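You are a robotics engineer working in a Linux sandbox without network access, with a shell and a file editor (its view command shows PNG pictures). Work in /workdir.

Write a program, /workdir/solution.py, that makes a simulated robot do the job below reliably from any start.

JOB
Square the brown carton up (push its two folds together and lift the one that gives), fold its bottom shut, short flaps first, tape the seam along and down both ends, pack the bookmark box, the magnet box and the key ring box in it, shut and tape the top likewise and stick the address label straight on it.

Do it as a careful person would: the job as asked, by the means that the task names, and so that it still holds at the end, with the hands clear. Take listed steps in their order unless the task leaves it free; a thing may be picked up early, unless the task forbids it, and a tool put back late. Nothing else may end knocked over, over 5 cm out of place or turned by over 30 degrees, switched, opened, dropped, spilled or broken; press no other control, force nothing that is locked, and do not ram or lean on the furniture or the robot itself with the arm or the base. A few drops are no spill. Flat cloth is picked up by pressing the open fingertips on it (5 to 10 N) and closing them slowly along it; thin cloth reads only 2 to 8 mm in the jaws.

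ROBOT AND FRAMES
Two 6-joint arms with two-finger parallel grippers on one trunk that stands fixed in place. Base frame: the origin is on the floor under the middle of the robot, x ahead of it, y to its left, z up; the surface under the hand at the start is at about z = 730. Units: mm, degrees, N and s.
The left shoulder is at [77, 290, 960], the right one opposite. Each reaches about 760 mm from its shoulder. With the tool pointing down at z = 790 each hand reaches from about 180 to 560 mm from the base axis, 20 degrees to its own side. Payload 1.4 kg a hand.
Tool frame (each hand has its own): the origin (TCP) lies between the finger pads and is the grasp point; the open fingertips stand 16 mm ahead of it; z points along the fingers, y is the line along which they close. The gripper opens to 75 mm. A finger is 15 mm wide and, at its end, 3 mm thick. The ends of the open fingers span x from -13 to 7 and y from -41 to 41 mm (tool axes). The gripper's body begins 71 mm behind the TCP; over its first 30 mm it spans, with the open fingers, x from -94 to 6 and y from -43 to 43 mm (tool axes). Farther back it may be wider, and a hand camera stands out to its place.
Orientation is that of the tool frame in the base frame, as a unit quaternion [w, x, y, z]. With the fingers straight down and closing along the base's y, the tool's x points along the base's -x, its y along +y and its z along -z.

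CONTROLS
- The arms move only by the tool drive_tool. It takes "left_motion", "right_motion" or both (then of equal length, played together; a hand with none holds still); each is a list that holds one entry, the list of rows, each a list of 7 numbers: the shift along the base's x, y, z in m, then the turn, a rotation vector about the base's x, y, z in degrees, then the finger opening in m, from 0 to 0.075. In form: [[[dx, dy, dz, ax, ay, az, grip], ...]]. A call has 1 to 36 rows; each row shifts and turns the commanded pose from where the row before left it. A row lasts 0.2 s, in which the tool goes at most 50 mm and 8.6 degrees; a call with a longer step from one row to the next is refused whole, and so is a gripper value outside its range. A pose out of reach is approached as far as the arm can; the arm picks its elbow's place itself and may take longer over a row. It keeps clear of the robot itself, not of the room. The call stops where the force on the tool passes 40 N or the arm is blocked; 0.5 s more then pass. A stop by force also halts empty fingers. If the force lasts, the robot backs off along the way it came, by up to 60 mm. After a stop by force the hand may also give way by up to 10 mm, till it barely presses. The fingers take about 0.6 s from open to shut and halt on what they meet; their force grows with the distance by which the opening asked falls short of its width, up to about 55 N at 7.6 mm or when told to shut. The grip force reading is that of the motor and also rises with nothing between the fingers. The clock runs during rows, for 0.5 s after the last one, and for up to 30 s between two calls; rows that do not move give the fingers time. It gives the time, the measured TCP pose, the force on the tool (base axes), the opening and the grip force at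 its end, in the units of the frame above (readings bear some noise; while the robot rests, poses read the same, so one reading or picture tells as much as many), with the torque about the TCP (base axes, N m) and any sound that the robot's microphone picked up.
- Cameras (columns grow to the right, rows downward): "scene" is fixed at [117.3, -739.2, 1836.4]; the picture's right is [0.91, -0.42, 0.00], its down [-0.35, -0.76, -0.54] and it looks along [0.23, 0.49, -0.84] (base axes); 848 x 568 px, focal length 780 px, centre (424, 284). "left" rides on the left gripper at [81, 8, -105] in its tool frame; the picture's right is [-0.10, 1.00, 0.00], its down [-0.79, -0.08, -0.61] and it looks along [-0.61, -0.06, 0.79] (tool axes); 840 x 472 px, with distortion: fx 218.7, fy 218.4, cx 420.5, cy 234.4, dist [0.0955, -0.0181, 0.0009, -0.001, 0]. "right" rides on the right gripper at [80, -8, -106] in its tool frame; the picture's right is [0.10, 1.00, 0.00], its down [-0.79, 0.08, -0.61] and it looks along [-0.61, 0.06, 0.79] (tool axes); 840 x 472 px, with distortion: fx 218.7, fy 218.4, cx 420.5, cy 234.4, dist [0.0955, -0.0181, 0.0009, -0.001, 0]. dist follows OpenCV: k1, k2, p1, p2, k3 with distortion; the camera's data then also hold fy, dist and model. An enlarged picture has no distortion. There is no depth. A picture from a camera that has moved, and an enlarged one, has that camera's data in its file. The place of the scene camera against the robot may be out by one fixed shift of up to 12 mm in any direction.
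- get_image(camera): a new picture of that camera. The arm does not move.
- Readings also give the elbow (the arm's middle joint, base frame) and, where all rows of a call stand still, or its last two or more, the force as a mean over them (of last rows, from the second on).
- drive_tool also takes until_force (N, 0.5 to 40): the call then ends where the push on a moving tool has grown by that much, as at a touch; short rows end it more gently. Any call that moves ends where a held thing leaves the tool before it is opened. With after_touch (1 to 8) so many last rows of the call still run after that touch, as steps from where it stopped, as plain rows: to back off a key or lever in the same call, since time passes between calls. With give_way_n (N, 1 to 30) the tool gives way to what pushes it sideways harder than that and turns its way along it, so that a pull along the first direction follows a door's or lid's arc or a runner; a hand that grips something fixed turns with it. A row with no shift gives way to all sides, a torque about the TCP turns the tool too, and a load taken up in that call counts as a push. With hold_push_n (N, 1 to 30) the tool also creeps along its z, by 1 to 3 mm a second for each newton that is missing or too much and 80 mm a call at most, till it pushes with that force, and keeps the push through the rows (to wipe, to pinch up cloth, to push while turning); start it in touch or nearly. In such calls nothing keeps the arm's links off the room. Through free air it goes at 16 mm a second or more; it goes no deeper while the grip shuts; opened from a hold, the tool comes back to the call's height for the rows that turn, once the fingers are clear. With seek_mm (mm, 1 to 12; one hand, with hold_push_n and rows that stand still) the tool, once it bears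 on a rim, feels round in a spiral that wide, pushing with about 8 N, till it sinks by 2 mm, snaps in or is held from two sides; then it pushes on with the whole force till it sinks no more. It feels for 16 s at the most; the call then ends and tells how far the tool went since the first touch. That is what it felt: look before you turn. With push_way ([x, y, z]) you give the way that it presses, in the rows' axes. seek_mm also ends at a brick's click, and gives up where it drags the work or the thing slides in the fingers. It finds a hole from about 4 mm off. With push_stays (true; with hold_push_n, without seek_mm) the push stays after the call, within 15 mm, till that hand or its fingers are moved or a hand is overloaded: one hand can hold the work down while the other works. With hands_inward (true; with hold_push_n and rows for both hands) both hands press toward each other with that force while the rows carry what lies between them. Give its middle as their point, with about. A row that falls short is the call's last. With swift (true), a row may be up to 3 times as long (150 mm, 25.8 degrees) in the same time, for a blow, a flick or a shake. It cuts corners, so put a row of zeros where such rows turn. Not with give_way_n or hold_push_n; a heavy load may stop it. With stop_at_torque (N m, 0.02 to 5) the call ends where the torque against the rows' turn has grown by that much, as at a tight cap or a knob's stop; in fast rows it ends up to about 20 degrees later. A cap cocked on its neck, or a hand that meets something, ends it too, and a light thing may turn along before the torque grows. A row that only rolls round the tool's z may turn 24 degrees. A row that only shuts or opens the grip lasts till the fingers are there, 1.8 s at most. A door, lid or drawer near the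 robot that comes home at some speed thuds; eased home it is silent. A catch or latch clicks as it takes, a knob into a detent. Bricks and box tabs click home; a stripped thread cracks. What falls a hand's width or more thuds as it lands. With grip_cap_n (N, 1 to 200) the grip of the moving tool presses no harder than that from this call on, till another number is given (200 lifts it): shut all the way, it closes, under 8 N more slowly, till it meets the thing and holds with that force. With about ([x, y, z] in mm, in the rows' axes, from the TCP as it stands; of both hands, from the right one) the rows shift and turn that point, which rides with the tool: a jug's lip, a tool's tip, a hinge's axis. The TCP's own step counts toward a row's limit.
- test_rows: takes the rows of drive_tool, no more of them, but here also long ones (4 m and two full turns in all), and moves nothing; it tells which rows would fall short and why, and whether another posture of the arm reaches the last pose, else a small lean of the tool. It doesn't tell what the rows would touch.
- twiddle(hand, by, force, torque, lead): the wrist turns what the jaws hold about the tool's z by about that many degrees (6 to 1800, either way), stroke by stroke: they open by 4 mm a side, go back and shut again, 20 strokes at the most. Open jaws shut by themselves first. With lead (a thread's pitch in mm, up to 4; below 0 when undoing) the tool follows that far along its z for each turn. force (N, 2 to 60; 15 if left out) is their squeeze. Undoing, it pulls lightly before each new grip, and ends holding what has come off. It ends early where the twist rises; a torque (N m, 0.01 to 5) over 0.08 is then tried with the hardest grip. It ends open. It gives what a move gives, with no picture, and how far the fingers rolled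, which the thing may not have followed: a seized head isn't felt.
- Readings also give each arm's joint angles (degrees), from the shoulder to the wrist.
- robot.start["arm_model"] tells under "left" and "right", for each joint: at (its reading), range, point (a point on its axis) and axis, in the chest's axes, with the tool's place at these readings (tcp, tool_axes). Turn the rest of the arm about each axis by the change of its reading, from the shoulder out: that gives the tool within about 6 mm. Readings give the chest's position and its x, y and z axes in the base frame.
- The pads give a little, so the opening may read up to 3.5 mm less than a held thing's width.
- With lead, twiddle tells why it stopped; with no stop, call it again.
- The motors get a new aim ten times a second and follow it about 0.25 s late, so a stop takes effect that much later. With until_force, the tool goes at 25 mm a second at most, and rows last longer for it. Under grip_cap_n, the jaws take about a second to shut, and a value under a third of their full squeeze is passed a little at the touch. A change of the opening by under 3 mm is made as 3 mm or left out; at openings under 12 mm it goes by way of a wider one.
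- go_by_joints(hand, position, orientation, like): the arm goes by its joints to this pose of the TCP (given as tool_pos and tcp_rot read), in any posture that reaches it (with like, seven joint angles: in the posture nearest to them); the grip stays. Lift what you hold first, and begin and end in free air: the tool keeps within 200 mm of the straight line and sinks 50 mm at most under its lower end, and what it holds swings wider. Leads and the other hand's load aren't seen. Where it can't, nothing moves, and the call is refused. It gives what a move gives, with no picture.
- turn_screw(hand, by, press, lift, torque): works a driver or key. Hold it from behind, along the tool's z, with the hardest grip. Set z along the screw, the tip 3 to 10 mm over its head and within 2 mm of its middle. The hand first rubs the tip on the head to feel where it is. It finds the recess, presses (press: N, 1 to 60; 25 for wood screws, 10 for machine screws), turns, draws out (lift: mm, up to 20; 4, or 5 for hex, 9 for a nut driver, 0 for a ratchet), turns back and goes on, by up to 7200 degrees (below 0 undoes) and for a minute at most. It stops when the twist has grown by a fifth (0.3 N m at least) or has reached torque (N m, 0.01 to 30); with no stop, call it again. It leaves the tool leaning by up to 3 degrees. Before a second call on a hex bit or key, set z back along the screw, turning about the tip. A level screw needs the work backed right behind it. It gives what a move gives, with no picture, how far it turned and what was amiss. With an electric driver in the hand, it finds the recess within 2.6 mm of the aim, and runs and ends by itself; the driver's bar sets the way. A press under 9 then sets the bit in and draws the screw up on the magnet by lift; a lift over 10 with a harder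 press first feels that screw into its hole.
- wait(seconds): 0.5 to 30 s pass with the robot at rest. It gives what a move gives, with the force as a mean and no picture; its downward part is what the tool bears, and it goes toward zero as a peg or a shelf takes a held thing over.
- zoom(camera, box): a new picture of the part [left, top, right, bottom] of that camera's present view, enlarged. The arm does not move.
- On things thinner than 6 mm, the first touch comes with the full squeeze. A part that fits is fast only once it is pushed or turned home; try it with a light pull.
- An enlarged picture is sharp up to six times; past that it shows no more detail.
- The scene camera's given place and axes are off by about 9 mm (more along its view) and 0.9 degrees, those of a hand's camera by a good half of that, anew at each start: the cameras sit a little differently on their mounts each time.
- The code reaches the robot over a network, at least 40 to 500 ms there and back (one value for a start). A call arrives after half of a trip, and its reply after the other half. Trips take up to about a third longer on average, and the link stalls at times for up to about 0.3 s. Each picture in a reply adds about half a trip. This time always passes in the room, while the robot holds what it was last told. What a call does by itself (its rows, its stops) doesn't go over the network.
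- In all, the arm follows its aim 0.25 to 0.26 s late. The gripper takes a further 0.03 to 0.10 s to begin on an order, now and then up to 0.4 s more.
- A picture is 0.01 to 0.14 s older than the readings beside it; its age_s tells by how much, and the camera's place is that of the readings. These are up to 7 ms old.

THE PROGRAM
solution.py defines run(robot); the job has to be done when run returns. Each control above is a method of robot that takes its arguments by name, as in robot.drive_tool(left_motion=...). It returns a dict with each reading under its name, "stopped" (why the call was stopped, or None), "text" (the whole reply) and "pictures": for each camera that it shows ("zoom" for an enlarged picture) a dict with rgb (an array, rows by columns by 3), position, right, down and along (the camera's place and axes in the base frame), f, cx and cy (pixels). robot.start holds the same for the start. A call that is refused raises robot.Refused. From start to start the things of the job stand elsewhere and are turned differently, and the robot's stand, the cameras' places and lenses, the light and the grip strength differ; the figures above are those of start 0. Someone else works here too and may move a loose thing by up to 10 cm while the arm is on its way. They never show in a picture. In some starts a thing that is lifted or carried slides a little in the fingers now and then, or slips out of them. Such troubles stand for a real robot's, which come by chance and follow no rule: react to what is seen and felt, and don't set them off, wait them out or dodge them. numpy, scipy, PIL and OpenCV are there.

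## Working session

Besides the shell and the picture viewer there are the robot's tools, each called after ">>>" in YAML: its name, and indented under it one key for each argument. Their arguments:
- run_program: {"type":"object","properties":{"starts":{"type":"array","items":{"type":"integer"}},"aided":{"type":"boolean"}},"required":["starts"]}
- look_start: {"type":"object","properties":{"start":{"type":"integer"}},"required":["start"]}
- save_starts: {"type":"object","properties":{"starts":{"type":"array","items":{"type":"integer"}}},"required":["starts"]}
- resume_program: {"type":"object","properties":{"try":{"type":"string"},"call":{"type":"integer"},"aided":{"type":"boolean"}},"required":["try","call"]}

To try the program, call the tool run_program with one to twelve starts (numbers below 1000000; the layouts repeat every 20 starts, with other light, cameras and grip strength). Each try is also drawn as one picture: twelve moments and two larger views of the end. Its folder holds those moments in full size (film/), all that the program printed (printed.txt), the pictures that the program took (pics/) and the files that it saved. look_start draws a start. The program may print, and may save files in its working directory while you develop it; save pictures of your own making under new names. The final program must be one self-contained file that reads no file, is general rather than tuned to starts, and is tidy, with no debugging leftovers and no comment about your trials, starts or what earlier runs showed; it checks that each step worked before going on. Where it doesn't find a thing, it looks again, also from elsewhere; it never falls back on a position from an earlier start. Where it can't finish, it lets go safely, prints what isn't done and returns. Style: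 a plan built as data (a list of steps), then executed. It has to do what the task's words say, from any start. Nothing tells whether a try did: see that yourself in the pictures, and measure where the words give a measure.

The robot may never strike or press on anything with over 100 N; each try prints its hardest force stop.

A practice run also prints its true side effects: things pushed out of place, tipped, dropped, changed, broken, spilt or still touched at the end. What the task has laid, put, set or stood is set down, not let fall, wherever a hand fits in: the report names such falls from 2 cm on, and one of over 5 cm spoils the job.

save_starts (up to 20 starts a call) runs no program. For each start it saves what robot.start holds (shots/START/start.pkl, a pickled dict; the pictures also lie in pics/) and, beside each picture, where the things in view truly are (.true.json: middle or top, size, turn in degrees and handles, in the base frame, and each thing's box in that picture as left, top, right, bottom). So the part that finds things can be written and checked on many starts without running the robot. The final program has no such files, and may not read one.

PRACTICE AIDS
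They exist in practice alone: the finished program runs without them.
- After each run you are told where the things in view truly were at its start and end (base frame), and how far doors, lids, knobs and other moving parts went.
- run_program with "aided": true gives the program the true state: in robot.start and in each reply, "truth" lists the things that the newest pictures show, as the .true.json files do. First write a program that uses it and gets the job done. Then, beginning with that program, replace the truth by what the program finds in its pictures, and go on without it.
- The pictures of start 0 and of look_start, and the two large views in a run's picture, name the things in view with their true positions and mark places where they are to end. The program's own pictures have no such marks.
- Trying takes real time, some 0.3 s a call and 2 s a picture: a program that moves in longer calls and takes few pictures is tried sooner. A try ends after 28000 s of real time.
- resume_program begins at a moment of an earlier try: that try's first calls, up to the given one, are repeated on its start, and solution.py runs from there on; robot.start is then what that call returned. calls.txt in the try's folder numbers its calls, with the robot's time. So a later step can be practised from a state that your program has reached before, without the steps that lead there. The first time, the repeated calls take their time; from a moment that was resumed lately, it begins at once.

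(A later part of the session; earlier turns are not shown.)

```bash
cd /workdir; cat dev/c1.py; sed -n '/^def run/,$p' runs/016_start7/solution.py; cat dev/c5.py dev/c6.py
```

```text
def cframe(b):
    t=b.truth['brown carton']; Q=Rz(t['yaw']+90); return V(*t['centre'][:2],730)+Q@[0,110,0],Q
def arc(th): t=np.radians(th); return V(0,160*(1-np.cos(t)),160*np.sin(t))
def crack(b):
    A,Q=cframe(b)
    RL=Q@Ry(-27)@tool(-90); RR=Q@Rx(22)@tool(0)
    pl=A+Q@[-144,-125,0]-RL@TIP; pr=A+Q@[-55,-392,0]-RR@TIP
    b.go(dict(left=(pl+[0,0,150],RL,0),right=(pr+[0,0,150],RR,0)),dict(left=(pl+[0,0,15],),right=(pr+[0,0,15],)),tag='over')
    touch(b,'right'); shift(b,'right',[0,0,2])
    touch(b,'left'); shift(b,'left',[0,0,7]); shift(b,'left',[20,0,0],v=4)
    touch(b,'left'); p,R=b.pose('left'); b.go(dict(left=loaded('left',p+[0,0,-1],R,[0,0,-16])))
    b.go(dict(right=(b.cmd['right'][0]+[-2,18,0],)),v=3,tag='right in')
    p0=b.cmd['right'][0]
    b.go(*[dict(right=(p0+Q@(arc(th)+[-4,5,0]),)) for th in(5,10,15,20,25,30,35)],v=6,tag='crack')
    b.go(*[dict(right=(p0+Q@(arc(th)+[-4,0,0]),)) for th in(30,25,20,15,10)],dict(right=(p0+Q@[0,-20,15],)),v=8,tag='back')
    shift(b,'left',[-10,0,60],tag='free')
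def run(robot):
    b=Bot(robot); b.look('left');b.look('right')
    square(b)
    b.wait(3); b.show('w'); b.wait(20); b.show('w'); b.look('right');b.look()
def stand_path(c0,R0,th,ends,spot,yaw1,a,ga,m,side=1,deep=32):
    """hand poses and tube poses for raising the tube by its upper flap"""
    s=V(0,-np.cos(np.radians(th)),np.sin(np.radians(th))); pin=V(-ends[0]+deep,a,0)+81.7*s
    z=Rz(ga)@V(1,0,0); Rt=frame(z,side*np.cross([0,0,1],z))
    yaw0=np.degrees(np.arctan2(R0[1,0],R0[0,0])); p0=c0+R0@pin; R1=Rz(yaw1)@Ry(90); p1=V(*spot,0)+R1@pin; o=[]
    for tau,k,up in((0,0,0),(10,0,2),(20,0,5),(30,0,10),(45,0,22),(60,.2,30),(75,.6,30),(90,1,20)):
        Y=Rz(yaw0+(yaw1-yaw0)*k); R=Y@Ry(tau); p=p0+(p1-p0)*tau/90; p[2]=730+lowest(R,th,ends)+(R@pin)[2]+up
        o.append((p,Y@Ry(max(tau,m))@Rt,p-R@pin,R))
    return o
def stand_plan(h,c0,R0,th,ends,spot,yaw1,m,obs=()):
    best=(-1e9,); TB=tube_boxes(c0,R0,th,ends)
    for a in(0,30,60):
        for ga in range(-60,-14,15):
            P=stand_path(c0,R0,th,ends,spot,yaw1,a,ga,m); p,R=P[0][:2]; q,k=ik(h,p,R)
            if q is None or k<best[0]: continue
            k=min(k,slack(h,p-55*R[:,2],R,60,obs),*[10+2*gap_to(hull(h,p,R,60,q),B) for B in TB])
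            for p,R,_,_ in P:
                if k<best[0]: break
                k=min(k,slack(h,p,R,20,obs))
            if k>best[0]: best=(k,a,ga)
    return best
def stand(b,spot,yaw1):
    c0,R0,th=carton(b); h='left'
    for m in(20,25,30,35,40,45,50):
        k,*G=stand_plan(h,c0,R0,th,(131,131),spot,yaw1,m)
        if k>10: break
    print('plan',m,k,G); P=stand_path(c0,R0,th,(131,131),spot,yaw1,*G,m); p,R=P[0][:2]
    travel(b,left=(p-90*R[:,2]+[0,0,20],R,62)); b.go({h:(p-55*R[:,2],)},{h:(p,)},{h:(None,None,45)},tag='at flap')
    b.go({h:(None,None,0)},grip_cap_n=7,tag='pinch')
    b.go(*[{h:(p,R,0)} for p,R,_,_ in P[1:4]],v=9,tag='raise'); cc,RR,_=carton(b); print('   err',cc-P[3][2],rotvec(RR@P[3][3].T))
    for p,R,c,Rc in P[4:]:
        b.go({h:(p,R,0)},v=15,grip_cap_n=30,tag='raise'); cc,RR,_=carton(b); print('   err',cc-c,rotvec(RR@Rc.T))
        if not DRY and np.linalg.norm(cc-c)>70: b.look(); raise RuntimeError('lost')
    b.look(); shift(b,h,[0,0,-18],v=4,tag='down'); b.go({h:(None,None,40)},lax=True); b.go({h:(b.cmd[h][0]+[0,0,55],Rz(yaw1)@Ry(-15)@Rz(-yaw1)@R)},tag='free'); print(carton(b))
def upright(b):
    """middle of the upright carton; axes: x across (away), y along the seam (left), z up"""
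    T=b.truth; l,r=V(*T['left wall']['centre']),V(*T['right wall']['centre']); d=l-r
    if d[1]<0: d=-d
    return (l+r)/2,Rz(np.degrees(np.arctan2(d[1],d[0]))-90)
def pick(h,way,cands,g):
    """way: (tip, obstacles)"""
    best=(-1e9,)
    for key,R in cands:
        m=1e9
        for p,obs in way:
            m=min(m,slack(h,p-R@TIP,R,g,()))
            if m<max(best[0],0): break
            P=hull(h,p-R@TIP,R,g,ik(h,p-R@TIP,R)[0]); P=P[np.linalg.norm(P[:,:3]-p,axis=1)>22+g/2]
            m=min([m]+[10+gap_to(P,B) for B in obs])
        if m>best[0]: best=(m,key,R)
    print('pick',h,best[:2]); return best[2]
def fold(b,short,peak,r=60,g=0,off=0):
    c,Q=upright(b); yaw=np.degrees(np.arctan2(Q[1,0],Q[0,0])); half,top=(111.7,47) if short else (81.7,51)
    out={'left':Q[:,1] if short else Q[:,0]}; out['right']=-out['left']; side={'left':1,'right':-1}
    def pt(h,phi,lift):
        n=out[h]; co,si=cs(phi); return c+n*(half-r*si+lift*co)+V(0,0,top+r*co+lift*si)+(Q[:,0]*off if short else Q[:,1]*side[h]*off)
    def obs(h,phi):
        n=out[h]; co,si=cs(phi); d=V(0,0,co)-n*si
        o=[box(c+n*half+[0,0,top]+40*d,frame(d,np.cross([0,0,1],n)),[77 if short else 107,1.7,40])]
        if short: o+=[box(c+Q[:,0]*k*81.7,Q,[1.7,110,131]) for k in(1,-1)]+[box(c-n*100,Q,[300,100,500])]
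        elif phi>45: o+=[box(c-n*100,Q,[100,300,500])]
        return o
    R={h:pick(h,[(pt(h,0,45)+[0,0,30],[])]+[(pt(h,f,3),obs(h,f)) for f in(45,90,peak)],[((az,t,ro),Q@tool(az,t,ro)) for az in range(-180,180,15) for t in(10,20,30,40,50) for ro in range(-90,91,30)],g) for h in H}
    at=lambda phi,lift,up=0:{h:(pt(h,phi,lift)-R[h]@TIP+[0,0,up],R[h],g) for h in H}
    travel(b,**at(0,45,30)); b.go(at(0,45),at(0,20),tag='beside')
    for a,e in((0,30),(30,60),(60,90),(90,peak)):
        b.go(*[at(f,3) for f in np.linspace(a,e,4)[1:]],v=8,tag=f'fold{e}')
    b.look(); b.go(*[at(f,5) for f in(90,70)],at(70,5,60),v=10,tag='off'); b.wait(3); b.show('rest')
def shear(b,spot,yaw1,peak=150):
    c,Q=upright(b); th=b.truth['left wall']['now']; yaw=np.degrees(np.arctan2(Q[1,0],Q[0,0]))
    def at(c,yaw,th,up=0,g=0,back=0):
        R=tool(yaw+th-90,25); return {h:(V(c[0],c[1],730+258-22+up)+Rz(yaw)@[0,k*111.7,0]+Rz(yaw+th-90)@[-10,0,0]-back*R[:,2],R,g) for h,k in(('left',1),('right',-1))}
    travel(b,**at(c,yaw,th,15,75,50)); b.go(at(c,yaw,th,0,75),tag='at flaps'); b.go(at(c,yaw,th,0,0),grip_cap_n=200,tag='pinch')
    b.go(at(spot,0,90,8),v=15,tag='square')
    for t in(120,peak): b.go(at(spot,-(t-90)*.6,t,8),v=15,tag=f'shear{t}')
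    b.look(); b.go(at(spot,-18,120,8),at(spot,yaw1,95,8),v=15,tag='back'); b.go(at(spot,yaw1,90,0),v=5,tag='down')
    b.go(at(spot,yaw1,90,0,70),lax=True); b.go(at(spot,yaw1,90,15,70,45),tag='free')
def carry(b,spot,yaw1):
    c,Q=upright(b); yaw=np.degrees(np.arctan2(Q[1,0],Q[0,0]))
    def at(c,yaw,up=0,g=0,back=0):
        R=tool(yaw,25); return {h:(V(c[0],c[1],730+258-22+up)+Rz(yaw)@[-10,k*111.7,0]-back*R[:,2],Ry(-back*.3)@R,g) for h,k in(('left',1),('right',-1))}
    travel(b,**at(c,yaw,15,75,50)); b.go(at(c,yaw,0,75),tag='at flaps'); b.go(at(c,yaw,0,0),grip_cap_n=200,tag='pinch')
    b.go(at(c,yaw,8),at(spot,yaw1,8),v=15,tag='carry'); b.go(at(spot,yaw1,0),v=5,tag='down')
    b.go(at(spot,yaw1,0,70),lax=True); b.go(at(spot,yaw1,15,70,45),tag='free')
```

```bash
cd /workdir; free -m; cat /sys/fs/cgroup/memory.max /sys/fs/cgroup/memory.events 2>/dev/null; cat runs/072_start14/printed.txt | tail -5; tail -3 runs/072_start14/calls.txt; tail -3 runs/072_start0/log.txt; cat runs/072_start0/printed.txt; df -h /workdir | tail -1; du -sh runs
```

```text
               total        used        free      shared  buff/cache   available
Mem:            3984         358        3627          13         219        3625
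Swap:              0           0           0
54 123.1 s drive_tool
55 123.4 s get_image
56 125.4 s drive_tool
#55 view_from:1465/t R[484,-544,948] F[-3,1,-2] g75 
#57 view_from:1465/t R[319,-544,975] F[1,-2,0] g75 c[396,-218,736] w2 b:0,0,0,0 t:0,0,0,0
#59 park:1447/t R[202,-500,1022] F[1,0,2] g75 
/dev/vda        252G  2.8G   79G   4% /
1.2G	runs
```

```bash
cd /workdir; grep -n "^def square" -A32 runs/016_start7/solution.py | cut -c1-260; cat dev/c7.py
```

```text
156:def square(b):
157-    A,Q=cframe(b); th0=b.truth['left wall']['now']
158-    RL=Q@Rx(-30)@tool(0); RR=Q@Rx(40)@tool(0)
159-    L=A+Q@[0,10,0]; C=A+Q@[0,-380,3.4]
160-    def right(th,pre):
161-        t=np.radians(th); d=unit([0,220+160*np.cos(t),-160*np.sin(t)])
162-        depth=np.interp(th,[10,50,90,120],[17,14,10,7])
163-        return (C+Q@(arc(th)+pre*d)-RR@[3,0,16-depth],RR,18)
164-    p=right(th0,-22)[0]
165-    b.go(dict(left=(L+[0,0,70]-RL@TIP,RL),right=(p+[0,0,60],RR,18)),dict(left=(L+[0,0,15]-RL@TIP,),right=(p,)),tag='folds')
166-    touch(b,'left'); shift(b,'left',[0,0,-1.5])
167-    for th in(th0,15,30,45,60,75,88):
168-        b.go(dict(right=right(th,np.interp(th,[10,90],[22,14]))),v=8,tag=f'th{th}')
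169-        if th==30 and b.truth['left wall']['now']<15: b.look(); return
170-    b.go(dict(right=(b.cmd['right'][0]+[0,0,-4],)),tag='press')
171-    b.go(dict(left=(b.cmd['left'][0]+[0,25,15],)),dict(left=(b.cmd['left'][0]+[0,150,170],)),tag='left off')
172-    for th in(100,110,122):
173-        b.go(dict(right=right(th,np.interp(th,[90,120],[14,6]))),v=8,tag=f'th{th}')
174-    b.look('left')
175-    for th in(105,92):
176-        b.go(dict(right=right(th,0)),v=8,tag=f'back{th}')
177-    b.go(dict(right=(b.cmd['right'][0]+[0,-60,60],)),tag='off')
178-def run(robot):
179-    b=Bot(robot); b.look('left');b.look('right')
180-    square(b)
181-    b.wait(3); b.show('w'); b.wait(20); b.show('w'); b.look('right');b.look()
SIDE={'left':1,'right':-1}
def fold(b,short,peak,r=60,g=0,off=0,tilt=35,pitch=18,zc=None):
    c,Q=upright(b); half,top=(111.7,47) if short else (81.7,51)
    out={h:(Q[:,1] if short else Q[:,0])*k for h,k in SIDE.items()}
    def pt(h,phi,lift):
        n=out[h]; co,si=cs(phi); return c+n*(half-r*si+lift*co)+V(0,0,top+r*co+lift*si)+(Q[:,0]*off if short else Q[:,1]*SIDE[h]*off*min(1,max(0,phi-20)/30))
    R={h:(Q if k>0 else Rz(-12)@Q)@Ry(-pitch)@tool(-90*k,tilt) for h,k in SIDE.items()}
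    at=lambda phi,lift,up=0:{h:(pt(h,phi,lift)-R[h]@TIP+[0,0,up],R[h],g) for h in H}
    travel(b,**at(0,40,45)); b.go(at(0,40),at(0,20),tag='beside')
    for a,e in((0,30),(30,60),(60,90),(90,peak)):
        b.go(*[at(f,3) for f in np.linspace(a,e,4)[1:]],v=8,tag=f'fold{e}')
    b.look(); b.go(*[at(f,5) for f in(90,70)],at(70,5,75),v=10,tag='off'); b.wait(3); b.show('rest')
def longs(b,spot,yaw,ga=76):
    c,Q=upright(b)
    def B(k,phi,back=0,g=0):
        M=Q@Ry(-k*phi); R=M@tool(-90,ga); return (c+Q@[k*81.7,86,51]+M@[0,0,58]-back*R[:,2],R,g)
    def on(k,phi,lift,u,r=55): co,si=cs(phi); return c+Q@[k*(81.7-r*si+lift*co),u,51+r*co+lift*si]
    travel(b,right=PARK['right'],left=B(1,0,70,50)); b.go(dict(left=B(1,0,0,50))); b.go(dict(left=B(1,0)),tag='pinch')
    c0=c; y0=np.degrees(np.arctan2(Q[1,0],Q[0,0])); st=[]
    for t in np.linspace(0,1,6)[1:]: c=c0+(V(*spot,c0[2])-c0)*t; Q=Rz(y0+(yaw-y0)*t); st.append(dict(left=B(1,0)))
    b.go(*st,v=12,w=4); b.look(); b.show('moved')
    if not DRY: c2,Q2=upright(b); print(c2-c,rotvec(Q2@Q.T))
    else: b.truth['left wall']['centre']=c+Q@[0,111,0]; b.truth['right wall']['centre']=c-Q@[0,111,0]; b.note=lambda r:0; c2,Q2=c,Q
    RA=Q2@tool(0,15); pa=c2+Q2@[-35,0,47]-RA@TIP
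    travel(b,right=(pa+Q@[-20,0,125],Q@tool(0,25),75)); b.go(dict(right=(pa+[0,0,35],RA)),dict(right=(pa+[0,0,-5],),v=10),tag='hold')
    b.go(*[dict(left=B(1,f)) for f in(10,20,30,42)],w=5,tag='42')
    RP=Q@Ry(-18)@tool(-90,0); A=lambda phi,lift,up=0:(on(1,phi,lift,-45,62)-RP@TIP+[0,0,up],RP,0)
    b.go(dict(right=(pa+Q@[-10,0,110],Q@tool(0,22))),dict(left=B(1,54)),dict(left=B(1,66),right=A(66,5,70)),dict(right=A(66,5,10)),dict(right=A(66,-2),v=5),tag='A on')
    b.go(dict(left=B(1,66,0,26)),lax=True,tag='open'); b.go(dict(left=B(1,66,70,26)),tag='B off')
    b.go(dict(right=A(78,0)),dict(right=(*loaded('right',*A(90,2)[:2],[0,0,-8]),0)),v=8,tag='far90')
    c,Q=upright(b)
    travel(b,left=B(-1,0,70,50)); b.go(dict(left=B(-1,0,0,50))); b.go(dict(left=B(-1,0)),tag='pinch')
    b.go(*[dict(left=B(-1,f)) for f in(10,20,30,42)],w=5,tag='42'); b.go(*[dict(left=B(-1,f)) for f in(54,68)],w=5,tag='68'); b.look()
    b.go(*[dict(left=B(-1,f)) for f in(54,38)],w=5,tag='38')
    b.go(dict(left=B(-1,38,0,34)),lax=True,tag='open'); b.go(dict(left=B(-1,38,70,34)),tag='B off')
    c,Q=upright(b)
    RN=Q@tool(-90,40); N=lambda phi,lift,up=0,F=0:(*loaded('left',on(-1,phi,lift,72,62)+Q@[19,0,up]-RN@TIP,RN,Q@[F*cs(phi)[0],0,-F*cs(phi)[1]]),34)
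    travel(b,left=N(36,20,45)); b.go(dict(left=N(36,15)))
    b.go(*[dict(left=N(f,2,0,F)) for f,F in((36,0),(48,1),(60,2.5))],v=8,tag='near60'); b.go(*[dict(left=N(f,2,0,F)) for f,F in((75,4),(90,6))],v=8,tag='near90')
    b.go(dict(left=N(90,5,0,12),right=(b.cmd['right'][0]+[0,0,10],)),v=4); shift(b,'right',[0,0,70]); b.show('held')
```

```bash
cd /workdir; cut -c1-190 runs/016_start7/printed.txt | head -24; grep -hE "^def (touch|shift|loaded)" -A5 dev/lib.py | cut -c1-230 | head -16; grep -h "shear1[0-9]0\|^.* free" runs/0[2-6]*/printed.txt | cut -c1-170 | head -14
```

```text
def loaded(h,p,R,F,at=(3,0,16),*more):
    """the aim that leaves the hand at p,R while it pushes with F at the tool point `at`"""
    q=ik(h,p,R)[0]; J=jac(h,q); F=np.asarray(F,float)
    tau=J[:3].T@F/1000+J[3:].T@np.cross(R@np.asarray(at,float)/1000,F)
    for F,at in more: tau=tau+J[:3].T@F/1000+J[3:].T@np.cross(R@np.asarray(at,float)/1000,F)
    return fk(h,q+np.degrees(tau/KJ))
--
def touch(b,h,d=30,f=4):
    b.go({h:(b.cmd[h][0]+[0,0,-d],)},v=4,until_force=f); return b.pose(h)[0][2]
def shift(b,h,d,**kw): return b.go({h:(b.cmd[h][0]+d,)},**kw)
DRY=globals().get('DRY',False)
def travel(b,tag=None,**goal):
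    """straight in joint space"""
    Q={}
    for h,t in goal.items():
```

```bash
cd /workdir; cat > fin/h_open.py <<'E'


# ---------------------------------------------------------------- opening the flat carton and standing it up

OPEN_SHEAR = 62  # about where a squared carton comes to rest
DRAG_FORCE = 8


def carton_ease(job, moments, places, floor):
    """The margin of some work on the carton, which meanwhile takes up these places."""
    least = job.rig.ease(moments, [CARTON], floor)
    for place in places:
        if least > floor:
            least = min(least, job.space(place, CARTON))
    return least


def between(a, b, count):
    """Places on the way from one place of a thing to another, which is the last."""
    return [b.placed(a.centre + (b.centre - a.centre) * share, a.yaw + wrap(b.yaw - a.yaw) * share)
            for share in np.arange(1, count + 1) / count]


def swung(shear):
    """How far the lying carton's right fold has come from where it lay flat."""
    c, s = cos_sin(shear)
    return vec(0, 160 * (1 - c), 160 * s)


def prising(carton):
    """One hand before the open end, to hold the lower layer down; the other beside the right fold."""
    fold, turn = carton.left_fold(), rz(carton.yaw)
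    return {LEFT: tip_at(fold + turn @ (-144, -125, 0), turn @ ry(-27) @ leaning(-90)),
            RIGHT: tip_at(fold + turn @ (-55, -392, 0), turn @ rx(22) @ leaning(0))}


def fold_stop(carton):
    turn = rz(carton.yaw)
    return tip_at(carton.left_fold() + turn @ (0, 10, 0), turn @ rx(-30) @ leaning(0))


def fold_push(carton, shear, preload=None):
    """The right fold between the fingertips, pushed toward the left one."""
    c, s = cos_sin(shear)
    preload = np.interp(shear, (10, 90, 120), (22, 14, 6)) if preload is None else preload
    place = vec(0, -380, 3.4) + swung(shear) + preload * unit(vec(0, 220 + 160 * c, -160 * s))
    notch, turn = TIP - np.interp(shear, (10, 50, 90, 120), (17, 14, 10, 7)) * UP, rz(carton.yaw)
    return tip_at(carton.left_fold() + turn @ place, turn @ rx(40) @ leaning(0), 18.0, notch)


def opening_ease(job, carton, floor):
    prise, stop = prising(carton), fold_stop(carton)
    moments = [prise, {hand: aim.up(60) for hand, aim in prise.items()}, {LEFT: stop, RIGHT: fold_push(carton, 10, -22)},
               {LEFT: stop, RIGHT: fold_push(carton, 88)}, {RIGHT: fold_push(carton, 122)}, {LEFT: stop.moved((0, 25, 15))}]
    on_table = 10 - job.things["table"].overhang([prise[LEFT].point, stop.point])
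    least = min(on_table, carton_ease(job, moments, [carton], floor))
    if least <= floor:
        return least
    opened = carton.sheared(OPEN_SHEAR)
    return min(least, best(raisings(opened, *FIRST_STAND, few=True), lambda way, low: raising_ease(job, way, max(low, floor)), least)[1])


def dragging(carton, tilt):
    return {hand: tip_at(at_height(carton.at(0, 115 * SIDE[hand], 20), TABLE_Z + 7), leaning(-10 * SIDE[hand], tilt)) for hand in HANDS}


def drag(job, target):
    """Slides the flat carton over the table under two fingertips."""
    rig = job.rig
    tilt = choose((15, 0, 30, 40), lambda tilt, floor: rig.ease(
        [{hand: aim.up(up) for hand, aim in dragging(place, tilt).items()} for place in (job.carton, target) for up in (0, 70)],
        [CARTON], floor), "slide the carton", enough=15)
    job.approach(CARTON, {hand: aim.up(70) for hand, aim in dragging(job.carton, tilt).items()})
    rig.move({hand: aim.up(25) for hand, aim in dragging(job.carton, tilt).items()})
    rig.settle(*HANDS)
    way = [job.carton, *between(job.carton, target, 4)]
    rig.move({hand: aim.pushing(-DRAG_FORCE * UP) for hand, aim in dragging(job.carton, tilt).items()}, speed=6)
    rig.move(*({hand: aim.pushing(-DRAG_FORCE * UP) for hand, aim in dragging(place, tilt).items()} for place in way), speed=10)
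    job.carton = target
    rig.move({hand: rig[hand].aim.up(70) for hand in HANDS})
    if not job.glance(CARTON, HANDS, spans={"x": 21, "y": 21}):
        job.find(CARTON, RIGHT)


def lay_ready(job):
    """Slides the flat carton to where both hands can open it, unless it lies there."""
    def score(place, floor):
        least = opening_ease(job, place, floor)
        if least <= floor:
            return least
        tight = min(6, job.space(job.carton, CARTON, overhang=60) - 3)
        return least if all(job.space(spot, CARTON, overhang=60) > tight for spot in between(job.carton, place, 6)) else -1

    for _ in range(3):
        if opening_ease(job, job.carton, 0) > 12:
            return
        spots = nearest_first(both_ways(20, 5), both_ways(20, 5), both_ways(8, 1))
        target = choose((job.carton.placed(vec(400 + x, -170 + y, 0), yaw) for x, y, yaw in spots), score, "open the carton", enough=20)
        if displacement(job.carton, target) < 8:
            return
        drag(job, target)


def prise(job):
    """Loosens the flat carton's creases by lifting its right fold a little."""
    rig = job.rig
    job.approach(CARTON, {hand: aim.up(60) for hand, aim in prising(job.carton).items()}, ["shear"])
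    turn = rz(job.carton.yaw)
    rig.move({hand: aim.up(15) for hand, aim in prising(job.carton).items()})
    rig.settle(*HANDS)
    lifter = rig.feel_down(RIGHT, 30).up(2)
    rig.move({RIGHT: lifter})
    holder = rig.feel_down(LEFT, 30)
    rig.move({LEFT: holder.up(7)}, {LEFT: holder.moved(turn @ (20, 0, 7))}, speed=4)
    rig.move({LEFT: holder.moved(turn @ (20, 0, 3)).pushing(-16 * UP)}, speed=4)
    lifter = lifter.moved(turn @ (-2, 18, 0))
    rig.move({RIGHT: lifter}, speed=3)
    rig.move(*({RIGHT: lifter.moved(turn @ (swung(shear) + (-4, 5, 0)))} for shear in range(5, 36, 5)), speed=6)
    rig.move(*({RIGHT: lifter.moved(turn @ (swung(shear) + (-4, 0, 0)))} for shear in range(30, 9, -5)),
             {RIGHT: lifter.moved(turn @ (0, -20, 15))}, {RIGHT: lifter.moved(turn @ (0, -30, 60))}, speed=8)
    rig.move({LEFT: holder.moved(turn @ (20, 0, 7))}, {LEFT: holder.moved(turn @ (-5, 0, 7))}, {LEFT: holder.up(60)}, speed=8)
    job.carton = job.carton.sheared(10)


def push_folds(job):
    """Pushes the two folds together, lifting the right one, and bends the carton past square."""
    rig = job.rig
    job.approach(CARTON, {LEFT: fold_stop(job.carton).up(70), RIGHT: fold_push(job.carton, job.carton.shear, -22).up(60)}, ["shear"])
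    carton = job.carton
    rig.move({LEFT: fold_stop(carton).up(15), RIGHT: fold_push(carton, carton.shear, -22)})
    rig.settle(*HANDS)
    stop = rig.feel_down(LEFT, 30)
    rig.move({LEFT: stop.pushing(-3 * UP)})
    rig.move(*({RIGHT: fold_push(carton, shear)} for shear in np.linspace(carton.shear, 88, 7)), speed=8, loose=True)
    rig.move({RIGHT: rig[RIGHT].aim.up(-4)}, loose=True)
    rig.move({LEFT: stop.moved((0, 25, 15))}, {LEFT: stop.moved((0, 25, 100))}, {LEFT: stop.moved((-20, 120, 170))})
    rig.move(*({RIGHT: fold_push(carton, shear)} for shear in (100, 110, 122)),
             *({RIGHT: fold_push(carton, shear, 0)} for shear in (105, 92)), speed=8, loose=True)
    rig.move({RIGHT: rig[RIGHT].aim.moved((0, -60, 60))}, loose=True)
    job.carton = carton.sheared(OPEN_SHEAR)


def square_up(job):
    if job.carton.shear < 40:
        lay_ready(job)
        if job.carton.shear < 8:
            prise(job)
        push_folds(job)
    job.find(CARTON, LEFT, spans={"shear": 66, "y": 14})
    if job.carton.shear < 40:
        raise Trouble("the carton has not opened")


# -- raising it by its upper flap

FIRST_STAND = (vec(380, -90, 0), 35)
RAISING = ((0, 0, 0), (10, 0, 2), (20, 0, 5), (30, 0, 10), (45, 0, 22), (60, 0.2, 30), (75, 0.6, 30), (90, 1, 20))


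def raising(carton, spot, yaw, along, skew, dip, side):
    """The places of a carton that is raised onto its far end, each with the aim of the hand on its upper flap."""
    start = carton.on_flap("far", 0, 48, along)
    pin = (start - carton.centre) @ carton.rotation
    end, way = spot + rz(yaw) @ pin, []
    for tilt, share, lift in RAISING:
        turn = rz(carton.yaw + wrap(yaw - carton.yaw, -60 * (side < 0)) * share)
        place = replace(carton, rotation=turn @ ry(tilt - 90)).resting()
        point = at_height(start + (end - start) * tilt / 90, place.at(*pin)[2] + lift)
        way.append((replace(place, centre=point - place.rotation @ pin),
                    Aim(point, turn @ ry(max(tilt, dip)) @ sideways(skew, 0, side), 0.0)))
    return way


def raisings(carton, spot, yaw, few=False):
    pinches = itertools.product((20, 30) if few else (20, 25, 30, 40), (30, 60) if few else (30, 60, 0), (-45, -30) if few else (-45, -30, -60, -15))
    return (raising(carton, spot, yaw, along, skew, dip, 1) for dip, along, skew in pinches)


def before_flap(aim):
    return aim.back(90).up(20).gripping(62.0)


def off_flap(place, aim):
    turn = rz(place.yaw)
    return Aim(aim.tcp + 37 * UP, turn @ ry(-15) @ turn.T @ aim.rotation, 40.0)


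def raising_ease(job, way, floor, hand=LEFT):
    (lying, first), last = way[0], way[-1]
    moments = [{hand: before_flap(first)}, {hand: first.gripping(50.0), "at": lying}, {hand: off_flap(*last)}]
    return carton_ease(job, moments + [{hand: aim} for _, aim in way[1:]], [place for place, _ in way[3::2]], floor)


def raise_carton(job, hand, ways):
    """Stands the lying carton on its far end; ways gives the options for a carton."""
    rig = job.rig

    def chosen():
        return choose(ways(job.carton), lambda way, floor: raising_ease(job, way, floor, hand), "stand the carton up", enough=14)

    job.park(OTHER[hand])
    job.approach(CARTON, {hand: before_flap(chosen()[0][1])}, ["shear", "far"])
    places, aims = zip(*chosen())
    rig.move({hand: before_flap(aims[0])}, {hand: aims[0].back(55).gripping(62.0)})
    rig.settle(hand)
    rig.move({hand: aims[0].gripping(62.0)}, {hand: aims[0].gripping(45.0)}, speed=15)
    rig.grip([hand], 0.0, 7)
    rig.move(*({hand: aim} for aim in aims[1:4]), speed=9)
    rig.move(*({hand: aim} for aim in aims[4:]), speed=15, grip_cap_n=30)
    rig.move({hand: aims[-1].up(-18)}, speed=4)
    job.carton = places[-1].resting()
    rig.grip([hand], 40.0)
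    rig.move({hand: off_flap(places[-1], aims[-1])}, loose=True)


def stand_up(job):
    """Stands the carton on its top flaps, so that its bottom is up."""
    if job.carton.rotation[2, 2] < 0.5:
        spots = nearest_first(both_ways(30, 2), both_ways(30, 2))
        raise_carton(job, LEFT, lambda carton: (way for x, y in spots for way in raisings(carton, FIRST_STAND[0] + (x, y, 0), FIRST_STAND[1])))
    job.find(CARTON, RIGHT, SIDES, {"x": 21, "y": 21, "yaw": 12, "shear": 12})
E
cat > fin/i_fold.py <<'E'


# ---------------------------------------------------------------- folding the flaps

def short_pinch(carton, lift=0.0, grip=0.0):
    """Both hands on the short flaps of the upright carton."""
    return {hand: Aim(carton.on_flap(hand, 0, 58, 10 * SIDE[hand]) + lift * UP, leaning(carton.yaw + carton.shear - 90, 25), grip)
            for hand in HANDS}


def over_shorts(carton):
    return {hand: replace(aim.back(50), rotation=ry(-12) @ aim.rotation) for hand, aim in short_pinch(carton, 15, 75.0).items()}


def short_push(carton, angle, lift, up=0):
    """The fingertips of both hands on the outside of the short flaps."""
    return {hand: tip_at(carton.on_flap(hand, angle, 60, -8 * SIDE[hand], lift) + up * UP,
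                         rz(carton.yaw - 12 * (hand == RIGHT)) @ ry(-18) @ leaning(-90 * SIDE[hand], 30), 36.0) for hand in HANDS}


def bent(carton, shear):
    """The carton at another shear, turned so that both hands have an easy reach."""
    return replace(carton, shear=shear).placed(carton.centre, carton.yaw - 0.6 * (shear - 90))


def folding_ease(job, carton, floor):
    moments = [over_shorts(carton), short_pinch(carton), short_push(carton, 0, 40, 45), short_push(carton, 0, 40), short_push(carton, SHORT_PEAK, 3)]
    if carton.under < 45:
        moments.append(short_pinch(bent(carton, 130), 8))
    return carton_ease(job, moments, [carton], floor)


def folding_place(job):
    square = replace(job.carton, shear=90.0)
    spots = nearest_first(both_ways(20, 3), both_ways(25, 3), both_ways(8, 1))
    return choose((square.placed(vec(380 + x, -80 + y, 0), yaw) for x, y, yaw in spots),
                  lambda place, floor: folding_ease(job, place, floor), "fold the short flaps", enough=20)


def carry(job, target, peak=None):
    """Takes the upright carton to the target by its short flaps, on the way bending it to a peak shear."""
    rig = job.rig
    job.approach(CARTON, over_shorts(job.carton), ["shear", *SIDES])
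    rig.settle(*HANDS)
    rig.move(short_pinch(job.carton, 0, 75.0), speed=15)
    rig.grip(HANDS, 0.0)
    way = [job.carton, *between(job.carton, target, 2)]
    if peak:
        way += [bent(target, shear) for shear in (90 + (peak - 90) * share for share in (0.5, 1, 0.5))] + [target]
    rig.move(*(short_pinch(place, 8) for place in way), speed=15)
    rig.move(short_pinch(target), speed=5)
    job.carton = target
    rig.grip(HANDS, 70.0)
    rig.move(over_shorts(target), loose=True)
    if not job.glance(CARTON, HANDS, SIDES, {"shear": 18}):
        job.find(CARTON, LEFT, SIDES, {"shear": 30})


def set_square(job):
    """Sets the upright carton before the robot, bending it until it stays square."""
    peak = 130
    for _ in range(3):
        carry(job, folding_place(job), peak)
        if abs(job.carton.shear - 90) < 5:
            return
        peak = min(145, peak + 90 - job.carton.shear) if job.carton.shear < 90 else 180 - job.carton.shear - 10
    raise Trouble("the carton does not stay square")


SHORT_PEAK = 137


def fold_shorts(job):
    """Folds both short flaps in, so far that they stay nearly flat."""
    rig = job.rig
    job.approach(CARTON, short_push(job.carton, 0, 40, 45), ["shear", *SIDES])
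    carton = job.carton
    rig.settle(*HANDS)
    rig.move(short_push(carton, 0, 40), short_push(carton, 0, 20))
    rig.move(*(short_push(carton, angle, 3) for angle in np.linspace(10, SHORT_PEAK, 12)), speed=8, loose=True)
    rig.move(short_push(carton, 90, 5), short_push(carton, 70, 5), short_push(carton, 70, 5, 75), speed=10, loose=True)
    job.carton = carton.folded(left=72, right=72)
    if not job.glance(CARTON, HANDS, ["shear", *SIDES]):
        job.find(CARTON, LEFT, ["shear", "far", "near"], {"left": 72, "right": 72})
    if min(map(job.carton.flap, HANDS)) < 55:
        raise Trouble("the short flaps have not stayed in")
E
python3 - <<'E'
import sys; sys.path.insert(0,'/workdir/dev')
from ed import sub
sub('z','''    Step("find the things", survey),
''','''    Step("find the things", survey),
    Step("set the boxes aside", clear_boxes),
    Step("lay the tape gun ready", ready_gun),
    Step("square the carton up", square_up),
    Step("stand it bottom up", stand_up),
    Step("set it square", set_square),
    Step("fold the bottom's short flaps", fold_shorts),
''')
E
cat > dev/dry3.py <<'E'
"""dry3.py FIRST LAST LAYOUTS... : plans steps on a mock from the surveyed state"""
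import sys; sys.path.insert(0,'/workdir/dev')
from off import *
import time,traceback,io
mod.DRY=True; mod.print=print=builtins.print
class Mock:
    class Refused(Exception): pass
    def __init__(s,job): s.job=job; s.rows=0; s.calls=0; s.n=0; s.pics=0; s.truth={}
    def drive_tool(s,**k):
        rig=s.job.rig; r={**rig[LEFT].reading,**rig[RIGHT].reading,'stopped':None,'text':''}; s.calls+=1
        for h in HANDS:
            if h+'_motion' not in k: continue
            rows=k[h+'_motion'][0]; p,R=rig[h].sent; s.rows+=len(rows); assert 0<len(rows)<=36
            if k.get('until_force')==4: rows=rows[:max(1,len(rows)//2)]; r['stopped']="as much as was asked; on the row's line"
            for w in rows:
                assert norm(w[:3])<.0501 and norm(w[3:6])<8.61 and 0<=w[6]<=.075,w
                p=p+np.array(w[:3])*1000; R=spin(w[3:6])@R; r[h+'_finger_gap']=w[6]*1000
            if r[h+'_finger_gap']==0:
                f=sys._getframe(); r[h+'_finger_gap']=rig[h].gap() if rig[h].cargo is not None else 3
                while f:
                    if f.f_code.co_name=='pick_box': r[h+'_finger_gap']=BOXES[f.f_locals['name']][0][1]-2
                    if f.f_code.co_name=='pick_gun': r[h+'_finger_gap']=22
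                    f=f.f_back
            q,m=inverse(h,p,R); x,y,z,w=Rotation.from_matrix(R).as_quat()
            r.update({h+'_tool_pos':p,h+'_tcp_rot':[w,x,y,z],h+'_joint angles':np.insert(q,2,0)})
        return r
    def wait(s,**k): return {**s.job.rig[LEFT].reading,**s.job.rig[RIGHT].reading,'stopped':None,'text':''}
class NoView:
    def __init__(s,rig,hand): rig.robot.pics+=1
mod.View=NoView; mod.locate=lambda t,*a,**k: Fit(t,1,1000); mod.refine=mod.locate; Job.accept=mod._accept; Rig.settle=lambda *a:None
_choose=mod.choose; CH=[]
def choose(options,score,what,enough=25,least=2):
    t=time.process_time(); o,m=best(options,score,enough)
    if not what.startswith('look') or m<least: CH.append(f'{"".join(w[0] for w in what.split())}:{m:.0f}'+(f'@{o.centre[0]:.0f},{o.centre[1]:.0f},{o.yaw:.0f}' if isinstance(o,Thing) else f'={o}' if isinstance(o,(int,float)) else '')+(f'({time.process_time()-t:.0f}s)' if time.process_time()-t>4 else ''))
    if m<least: raise Trouble('no room to '+what)
    return o
mod.choose=choose
def surveyed(n):
    f=sorted(g for g in glob.glob('/workdir/runs/*/state01_*.pkl') if int(g.split('start')[1].split('/')[0])%20==n and int(g.split('/')[3][:3])>=72)
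    if f: return undump(open(f[-1],'rb').read())
    job=obj('072_start6','state01'); T=true_things(n); th=job.things
    if os.path.exists(f'/tmp/off/things{n}.pkl'):
        L=undump(open(f'/tmp/off/things{n}.pkl','rb').read())
        for t in L:
            name={Feeder:FEEDER,Carton:CARTON,Gun:GUN,Table:'table',Leaflet:'leaflet'}.get(type(t)) or next(k for k in BOXES if BOXES[k][0]==tuple(t.size))
            th[name]=t
        return job
if __name__=='__main__':
  first,last=int(sys.argv[1]),int(sys.argv[2])
  for n in map(int,sys.argv[3:] or range(20)):
    job=surveyed(n) if first==1 else undump(open(f'/tmp/off/dry{n}_{first}.pkl','rb').read()) if os.path.exists(f'/tmp/off/dry{n}_{first}.pkl') else None
    if job is None: continue
    m=job.rig.robot=Mock(job); CH.clear(); t=time.process_time(); res='ok'
    for k in range(first,last+1):
        if os.path.exists(f'/tmp/off/dry{n}_{k+1}.pkl'): os.remove(f'/tmp/off/dry{n}_{k+1}.pkl')
    for k in range(first,last+1):
        try: PLAN[k].action(job,*PLAN[k].arguments)
        except Exception as e:
            res=f'FAIL {k} {e!r:.90} '+' '.join(f'{f.name}:{f.lineno}' for f in traceback.extract_tb(e.__traceback__)[1:][-4:]); job.rig.robot=None; dump(job,f'/tmp/off/fail{n}.pkl'); break
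        job.rig.robot=None; dump(job,f'/tmp/off/dry{n}_{k+1}.pkl'); job.rig.robot=m
    print(n,res,f'{m.calls}c {m.pics}p {time.process_time()-t:.0f}s',*(CH if os.environ.get('V') or res!='ok' else []),flush=True)
E
cd dev; V=1 timeout 550 python3 dry3.py 1 6 6 2 3 8 2>&1 | cut -c1-400
```

```text
6 FAIL 3 Trouble('no room to open the carton') square_up:1917 lay_ready:1870 choose:35 32c 7p 3s lttgr:28@440,-620,35 mttg:28=10 otc:-1@400,-170,0
2 ok 85c 26p 4s lttgr:41@440,-620,35 mttg:33=0 otc:20@440,-150,-8 stc:54=30 stcu:20 stcu:20 ftsf:34@380,-80,0
3 FAIL 3 Trouble('no free way for the left and right hand') square_up:1920 push_folds:1900 approach:1519 travel:573 66c 19p 5s lttgr:41@340,-620,35 mttg:64=0 otc:3@420,-190,8 stc:54=30 otc:5@420,-170,8 stc:73=15 otc:5@420,-170,8
8 ok 64c 22p 2s lttgr:6@460,-600,35 mttg:16=0 otc:20@460,-190,0 stc:36=15 stcu:20 stcu:20 ftsf:34@380,-80,0
```

```bash
cd /workdir/dev; cat > why.py <<'E'
from dry3 import *
def part(i,n):
    F=2*len(FINGER)
    return 'finger' if i<F else 'body' if i<TOOL_BALLS-1 else 'cam' if i==TOOL_BALLS-1 else 'cargo' if i<n-ARM_BALLS else ['wrist']*3+['elbow']+['fore']*7+['upper']*5 and (['wrist']*3+['elbow']+['fore']*7+['upper']*5)[i-n+ARM_BALLS]
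def why(job,moments,without=(CARTON,),below=20):
    rig=job.rig; out=[]
    for k,m in enumerate(moments):
        B=[]
        for h in sorted(m.keys()&HANDS):
            aim=m[h]; q,mg=rig[h].solve(aim)
            if q is None: out.append(f'{k}{h[0]}:far{mg:.0f}'); continue
            qr=q-rig[h].model.offsets; j=np.minimum(qr-LIMITS[:,0],LIMITS[:,1]-qr).argmin()
            if 3*mg<below: out.append(f'{k}{h[0]}:J{j+1}={qr[j]:.0f}({3*mg:.0f})')
            own=balls(h,rig[h].model.links(q),aim.grip,m.get('cargo',{}).get(h)); B.append(own)
            S={'robot':ROBOT_BODY,**{n:t.blocks() for n,t in job.things.items() if n not in without and n!='table'}}
            for n,b in S.items():
                g=gaps(own[:-5,:3],stacked(b)).min(0)-own[:-5,3]
                if g.min()<below: out.append(f'{k}{h[0]}:{part(g.argmin(),len(own))}-{n.split()[0]}({g.min():.0f})')
            for n,b in (('table',job.things['table'].blocks()),('at',m['at'].blocks() if 'at' in m else [])):
                if not b: continue
                depth=np.linalg.norm(((own[:,:3]-aim.tcp)@aim.rotation-TIP)[:,::2],axis=1); depth[TOOL_BALLS:len(own)-ARM_BALLS]=0
                c=np.where(depth>26,(gaps(own[:,:3],stacked(b)).min(0)-own[:,3])*np.maximum(1,90/np.maximum(depth,1)),1e9)
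                if c.min()<below: out.append(f'{k}{h[0]}:{part(c.argmin(),len(own))}-{n}({c.min():.0f})')
        if len(B)>1 and apart(*B)<below: out.append(f'{k}:arms({apart(*B):.0f})')
    return ' '.join(out)
def near(job,t,without=(CARTON,)):
    return ' '.join(f'{n.split()[0]}:{g:.0f}' for n,g in [(n,gaps(t.outline,stacked(b)).min()) for n,b in {'robot':ROBOT_BODY,**{n:x.blocks() for n,x in job.things.items() if n not in without and n!='table'}}.items()] if g<30)
def state(n,k):
    job=undump(open(f'/tmp/off/dry{n}_{k}.pkl' if k else f'/tmp/off/fail{n}.pkl','rb').read()); job.rig.robot=Mock(job); return job
E
cat > /tmp/w1.py <<'E'
import sys; sys.path.insert(0,'/workdir/dev')
from why import *
for n in (6,3):
    job=state(n,3); print(n,{k.split()[0]:(*t.centre[:2].round().tolist(),round(t.yaw)) for k,t in job.things.items()})
    for x,y in ((360,-170),(380,-170),(360,-210),(400,-210),(380,-130)):
        c=job.carton.placed(vec(x,y,0),0); p,s=prising(c),fold_stop(c)
        print(x,y,round(opening_ease(job,c,-99)),why(job,[p,{h:a.up(60) for h,a in p.items()},{LEFT:s,RIGHT:fold_push(c,10,-22)},{LEFT:s,RIGHT:fold_push(c,88)},{RIGHT:fold_push(c,122)},{LEFT:s.moved((0,25,15))}]),'|',near(job,c))
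E
python3 /tmp/w1.py
```

```text
6 {'table': (153.0, 260.0, 0), 'leaflet': (537.0, -257.0, -8), 'label': (531.0, 66.0, -6), 'bookmark': (312.0, 157.0, -92), 'carton': (287.0, -272.0, -5), 'magnet': (423.0, 238.0, 0), 'key': (213.0, 227.0, 90), 'tape': (440.0, -620.0, 35)}
360 -170 -36 0l:wrist-robot(-36) 1l:body-robot(-13) 2l:finger-label(16) 3l:finger-label(16) | label:4
380 -170 -22 0l:wrist-robot(-22) 1l:body-robot(5) 2l:finger-label(-4) 3l:finger-label(-4) 5l:finger-label(1) | leaflet:17 label:-2
360 -210 -36 0l:wrist-robot(-36) 1l:body-robot(-13) 1:arms(11) 2l:body-label(14) 3l:body-label(14) 5l:finger-label(17) | leaflet:29
400 -210 -18 0l:wrist-robot(-2) 2l:body-label(-18) 3l:body-label(-18) 5l:finger-label(-9) | leaflet:-4 label:29
380 -130 -22 0l:wrist-robot(-22) 1l:body-robot(5) 2l:finger-label(1) 3l:finger-label(1) 5l:finger-label(13) | leaflet:21 label:-4 bookmark:17
3 {'table': (161.0, 258.0, 0), 'leaflet': (589.0, -329.0, 7), 'label': (556.0, 80.0, 3), 'carton': (401.0, -266.0, -7), 'bookmark': (236.0, 238.0, -180), 'magnet': (401.0, 237.0, 0), 'key': (521.0, 236.0, 0), 'tape': (340.0, -620.0, 35)}
360 -170 -36 0l:wrist-robot(-36) 1l:body-robot(-13) | 
380 -170 -22 0l:wrist-robot(-22) 1l:body-robot(5) 2l:body-label(18) 3l:body-label(18) | label:19
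360 -210 -36 0l:wrist-robot(-36) 1l:body-robot(-13) 1:arms(13) | 
400 -210 -2 0l:wrist-robot(-2) 2l:body-label(0) 3l:body-label(0) 5l:finger-label(4) | 
380 -130 -22 0l:wrist-robot(-22) 1l:body-robot(5) | label:17
```

```bash
cd /workdir/dev; cat > /tmp/e1.py <<'E'
import sys; sys.path.insert(0,'/workdir/dev')
from ed import sub
sub('h','''def fold_stop(carton):
    turn = rz(carton.yaw)
    return tip_at(carton.left_fold() + turn @ (0, 10, 0), turn @ rx(-30) @ leaning(0))
''','''def fold_stop(carton, tilt):
    turn = rz(carton.yaw)
    return tip_at(carton.left_fold() + turn @ (-0.4 * tilt, 10, 0), turn @ rx(-30) @ leaning(0, tilt))


def stop_tilt(job, carton, floor=-math.inf):
    """How the hand that stops the left fold is best tilted, and its margin."""
    def score(tilt, low):
        stop = fold_stop(carton, tilt)
        moments = [{LEFT: stop, RIGHT: fold_push(carton, 88)}, {LEFT: stop.moved((0, 25, 15))}, {LEFT: stop.up(70)}]
        return min(job.rig.ease(moments, [CARTON], max(low, floor)), 10 - job.things["table"].overhang([stop.point]))

    return best((0, 12, 24, 36), score, 20)
''')
sub('h','''    prise, stop = prising(carton), fold_stop(carton)
    moments = [prise, {hand: aim.up(60) for hand, aim in prise.items()}, {LEFT: stop, RIGHT: fold_push(carton, 10, -22)},
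               {LEFT: stop, RIGHT: fold_push(carton, 88)}, {RIGHT: fold_push(carton, 122)}, {LEFT: stop.moved((0, 25, 15))}]
    on_table = 10 - job.things["table"].overhang([prise[LEFT].point, stop.point])
    least = min(on_table, carton_ease(job, moments, [carton], floor))
    if least <= floor:
        return least
    opened = carton.sheared(OPEN_SHEAR)
    return min(least, best(raisings(opened, *FIRST_STAND, few=True), lambda way, low: raising_ease(job, way, max(low, floor)), least)[1])
''','''    prise = prising(carton)
    moments = [prise, {hand: aim.up(60) for hand, aim in prise.items()}, {RIGHT: fold_push(carton, 10, -22)}, {RIGHT: fold_push(carton, 122)}]
    least = min(10 - job.things["table"].overhang([prise[LEFT].point]), carton_ease(job, moments, [carton], floor))
    if least > floor:
        least = min(least, stop_tilt(job, carton, floor)[1])
    if least > floor:
        ways = raisings(carton.sheared(OPEN_SHEAR), *FIRST_STAND, few=True)
        least = min(least, best(ways, lambda way, low: raising_ease(job, way, max(low, floor)), least)[1])
    return least
''')
sub('h','''        if opening_ease(job, job.carton, 0) > 12:
            return
        spots = nearest_first(both_ways(20, 5), both_ways(20, 5), both_ways(8, 1))
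        target = choose((job.carton.placed(vec(400 + x, -170 + y, 0), yaw) for x, y, yaw in spots), score, "open the carton", enough=20)
        if displacement(job.carton, target) < 8:
            return
''','''        margin = opening_ease(job, job.carton, -5)
        if margin > 12:
            return
        spots = nearest_first(both_ways(10, 8), both_ways(20, 5), both_ways(4, 3))
        target = choose((job.carton.placed(vec(420 + x, -170 + y, 0), yaw) for x, y, yaw in spots), score, "open the carton", enough=20)
        if margin > max(0, opening_ease(job, target, 0) - 5):
            return
''')
sub('h','''    job.approach(CARTON, {LEFT: fold_stop(job.carton).up(70), RIGHT: fold_push(job.carton, job.carton.shear, -22).up(60)}, ["shear"])
    carton = job.carton
    rig.move({LEFT: fold_stop(carton).up(15),''','''    tilt = stop_tilt(job, job.carton)[0]
    job.approach(CARTON, {LEFT: fold_stop(job.carton, tilt).up(70), RIGHT: fold_push(job.carton, job.carton.shear, -22).up(60)}, ["shear"])
    carton = job.carton
    rig.move({LEFT: fold_stop(carton, tilt).up(15),''')
E
python3 /tmp/e1.py; cat > /tmp/w1.py <<'E'
import sys; sys.path.insert(0,'/workdir/dev')
from why import *
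for n in (2,3,6,8,11,13,17):
    job=surveyed(n); T=true_things(n); print(n,[job.rig[h].model.shift.round() for h in HANDS],(job.things['magnet box'].centre-T['magnet box']['centre']).round())
E
python3 /tmp/w1.py;  V=1 timeout 550 python3 dry3.py 1 6 2>&1 | cut -c1-300
```

```text
2 [array([ 0., -0.,  1.]), array([-0., -0., -1.])] [-12.  -2.   0.]
3 [array([4., 2., 2.]), array([-1., -3., -1.])] [ 9. -2.  0.]
6 [array([ 3., -1., -1.]), array([-3.,  3., -0.])] [2. 1. 0.]
8 [array([-5., -1.,  0.]), array([ 4.,  1., -1.])] [-0. -5.  0.]
11 [array([15.,  0., -2.]), array([-12.,  -1.,   1.])] [-1. -4.  0.]
13 [array([-5.,  0., -2.]), array([2., 2., 1.])] [ 1. -3.  0.]
17 [array([12.,  0., -0.]), array([-10.,  -2.,  -0.])] [-10.  -0.   0.]
1 FAIL 3 Trouble('no room to open the carton') square_up:1929 lay_ready:1881 choose:35 22c 5p 3s lttgr:2@460,-600,45 mttg:4=10 otc:-1@420,-170,0
2 ok 79c 22p 3s lttgr:41@440,-620,35 mttg:33=0 stcu:20 stcu:20 ftsf:34@380,-80,0
3 ok 95c 28p 6s lttgr:41@340,-620,35 mttg:64=0 otc:14@420,-190,0 stc:54=30 stcu:17 stcu:17 ftsf:34@380,-80,0
4 FAIL 3 Trouble('no room to open the carton') square_up:1929 lay_ready:1881 choose:35 42c 9p 6s lttgr:41@340,-660,35 mttg:55=0 otc:-1@420,-170,0
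5 FAIL 1 Trouble('there is no room to set the boxes aside') clear_boxes:1697 0c 0p 5s
6 FAIL 3 Trouble('no room to slide the carton') square_up:1929 lay_ready:1884 drag:1852 choose:35 32c 7p 5s lttgr:28@440,-620,35 mttg:28=10 otc:3@400,-210,-8 stc:-12=15
8 ok 64c 22p 5s lttgr:6@460,-600,35 mttg:16=0 otc:20@440,-190,-4 stc:63=15 stcu:20 stcu:20 ftsf:34@380,-80,0
9 FAIL 3 Trouble('no free way for the left and right hand') square_up:1932 push_folds:1912 approach:1519 travel:573 50c 13p 7s lttgr:40@320,-620,35 mttg:62=0 otc:8@410,-190,8 stc:52=30 otc:8@410,-190,8
11 FAIL 3 Trouble('no room to open the carton') square_up:1929 lay_ready:1881 choose:35 32c 7p 44s lttgr:35@420,-620,35 mttg:41=20 otc:-27@420,-170,0(42s)
12 FAIL 3 Trouble('no room to open the carton') square_up:1929 lay_ready:1881 choose:35 32c 7p 47s lttgr:28@440,-620,35 mttg:36=20 otc:-32@420,-170,0(45s)
13 ok 95c 28p 11s lttgr:39@440,-620,35 mttg:39=10 otc:20@470,-210,-12(7s) stc:54=30 stcu:20 stcu:20 ftsf:34@380,-80,0
15 FAIL 3 Trouble('no room to open the carton') square_up:1929 lay_ready:1881 choose:35 32c 7p 47s lttgr:28@440,-620,35 mttg:40=30 otc:-30@420,-170,0(45s)
17 FAIL 3 Trouble("the right hand can't reach [ 481. -279.  958.]") push_folds:1923 move:463 send:412 command:374 59c 15p 8s lttgr:41@420,-620,35 mttg:34=0 otc:20@480,-190,-4(6s) stc:29=40
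18 FAIL 3 Trouble('no room to slide the carton') square_up:1929 lay_ready:1884 drag:1852 choose:35 32c 7p 4s lttgr:40@360,-620,35 mttg:63=0 otc:4@400,-250,-12 stc:1=40
19 FAIL 2 Trouble('no room to move the tape gun') ready_gun:1767 shift_gun:1741 choose:35 11c 2p 1s lttgr:22@460,-600,35 mttg:-213=30
```

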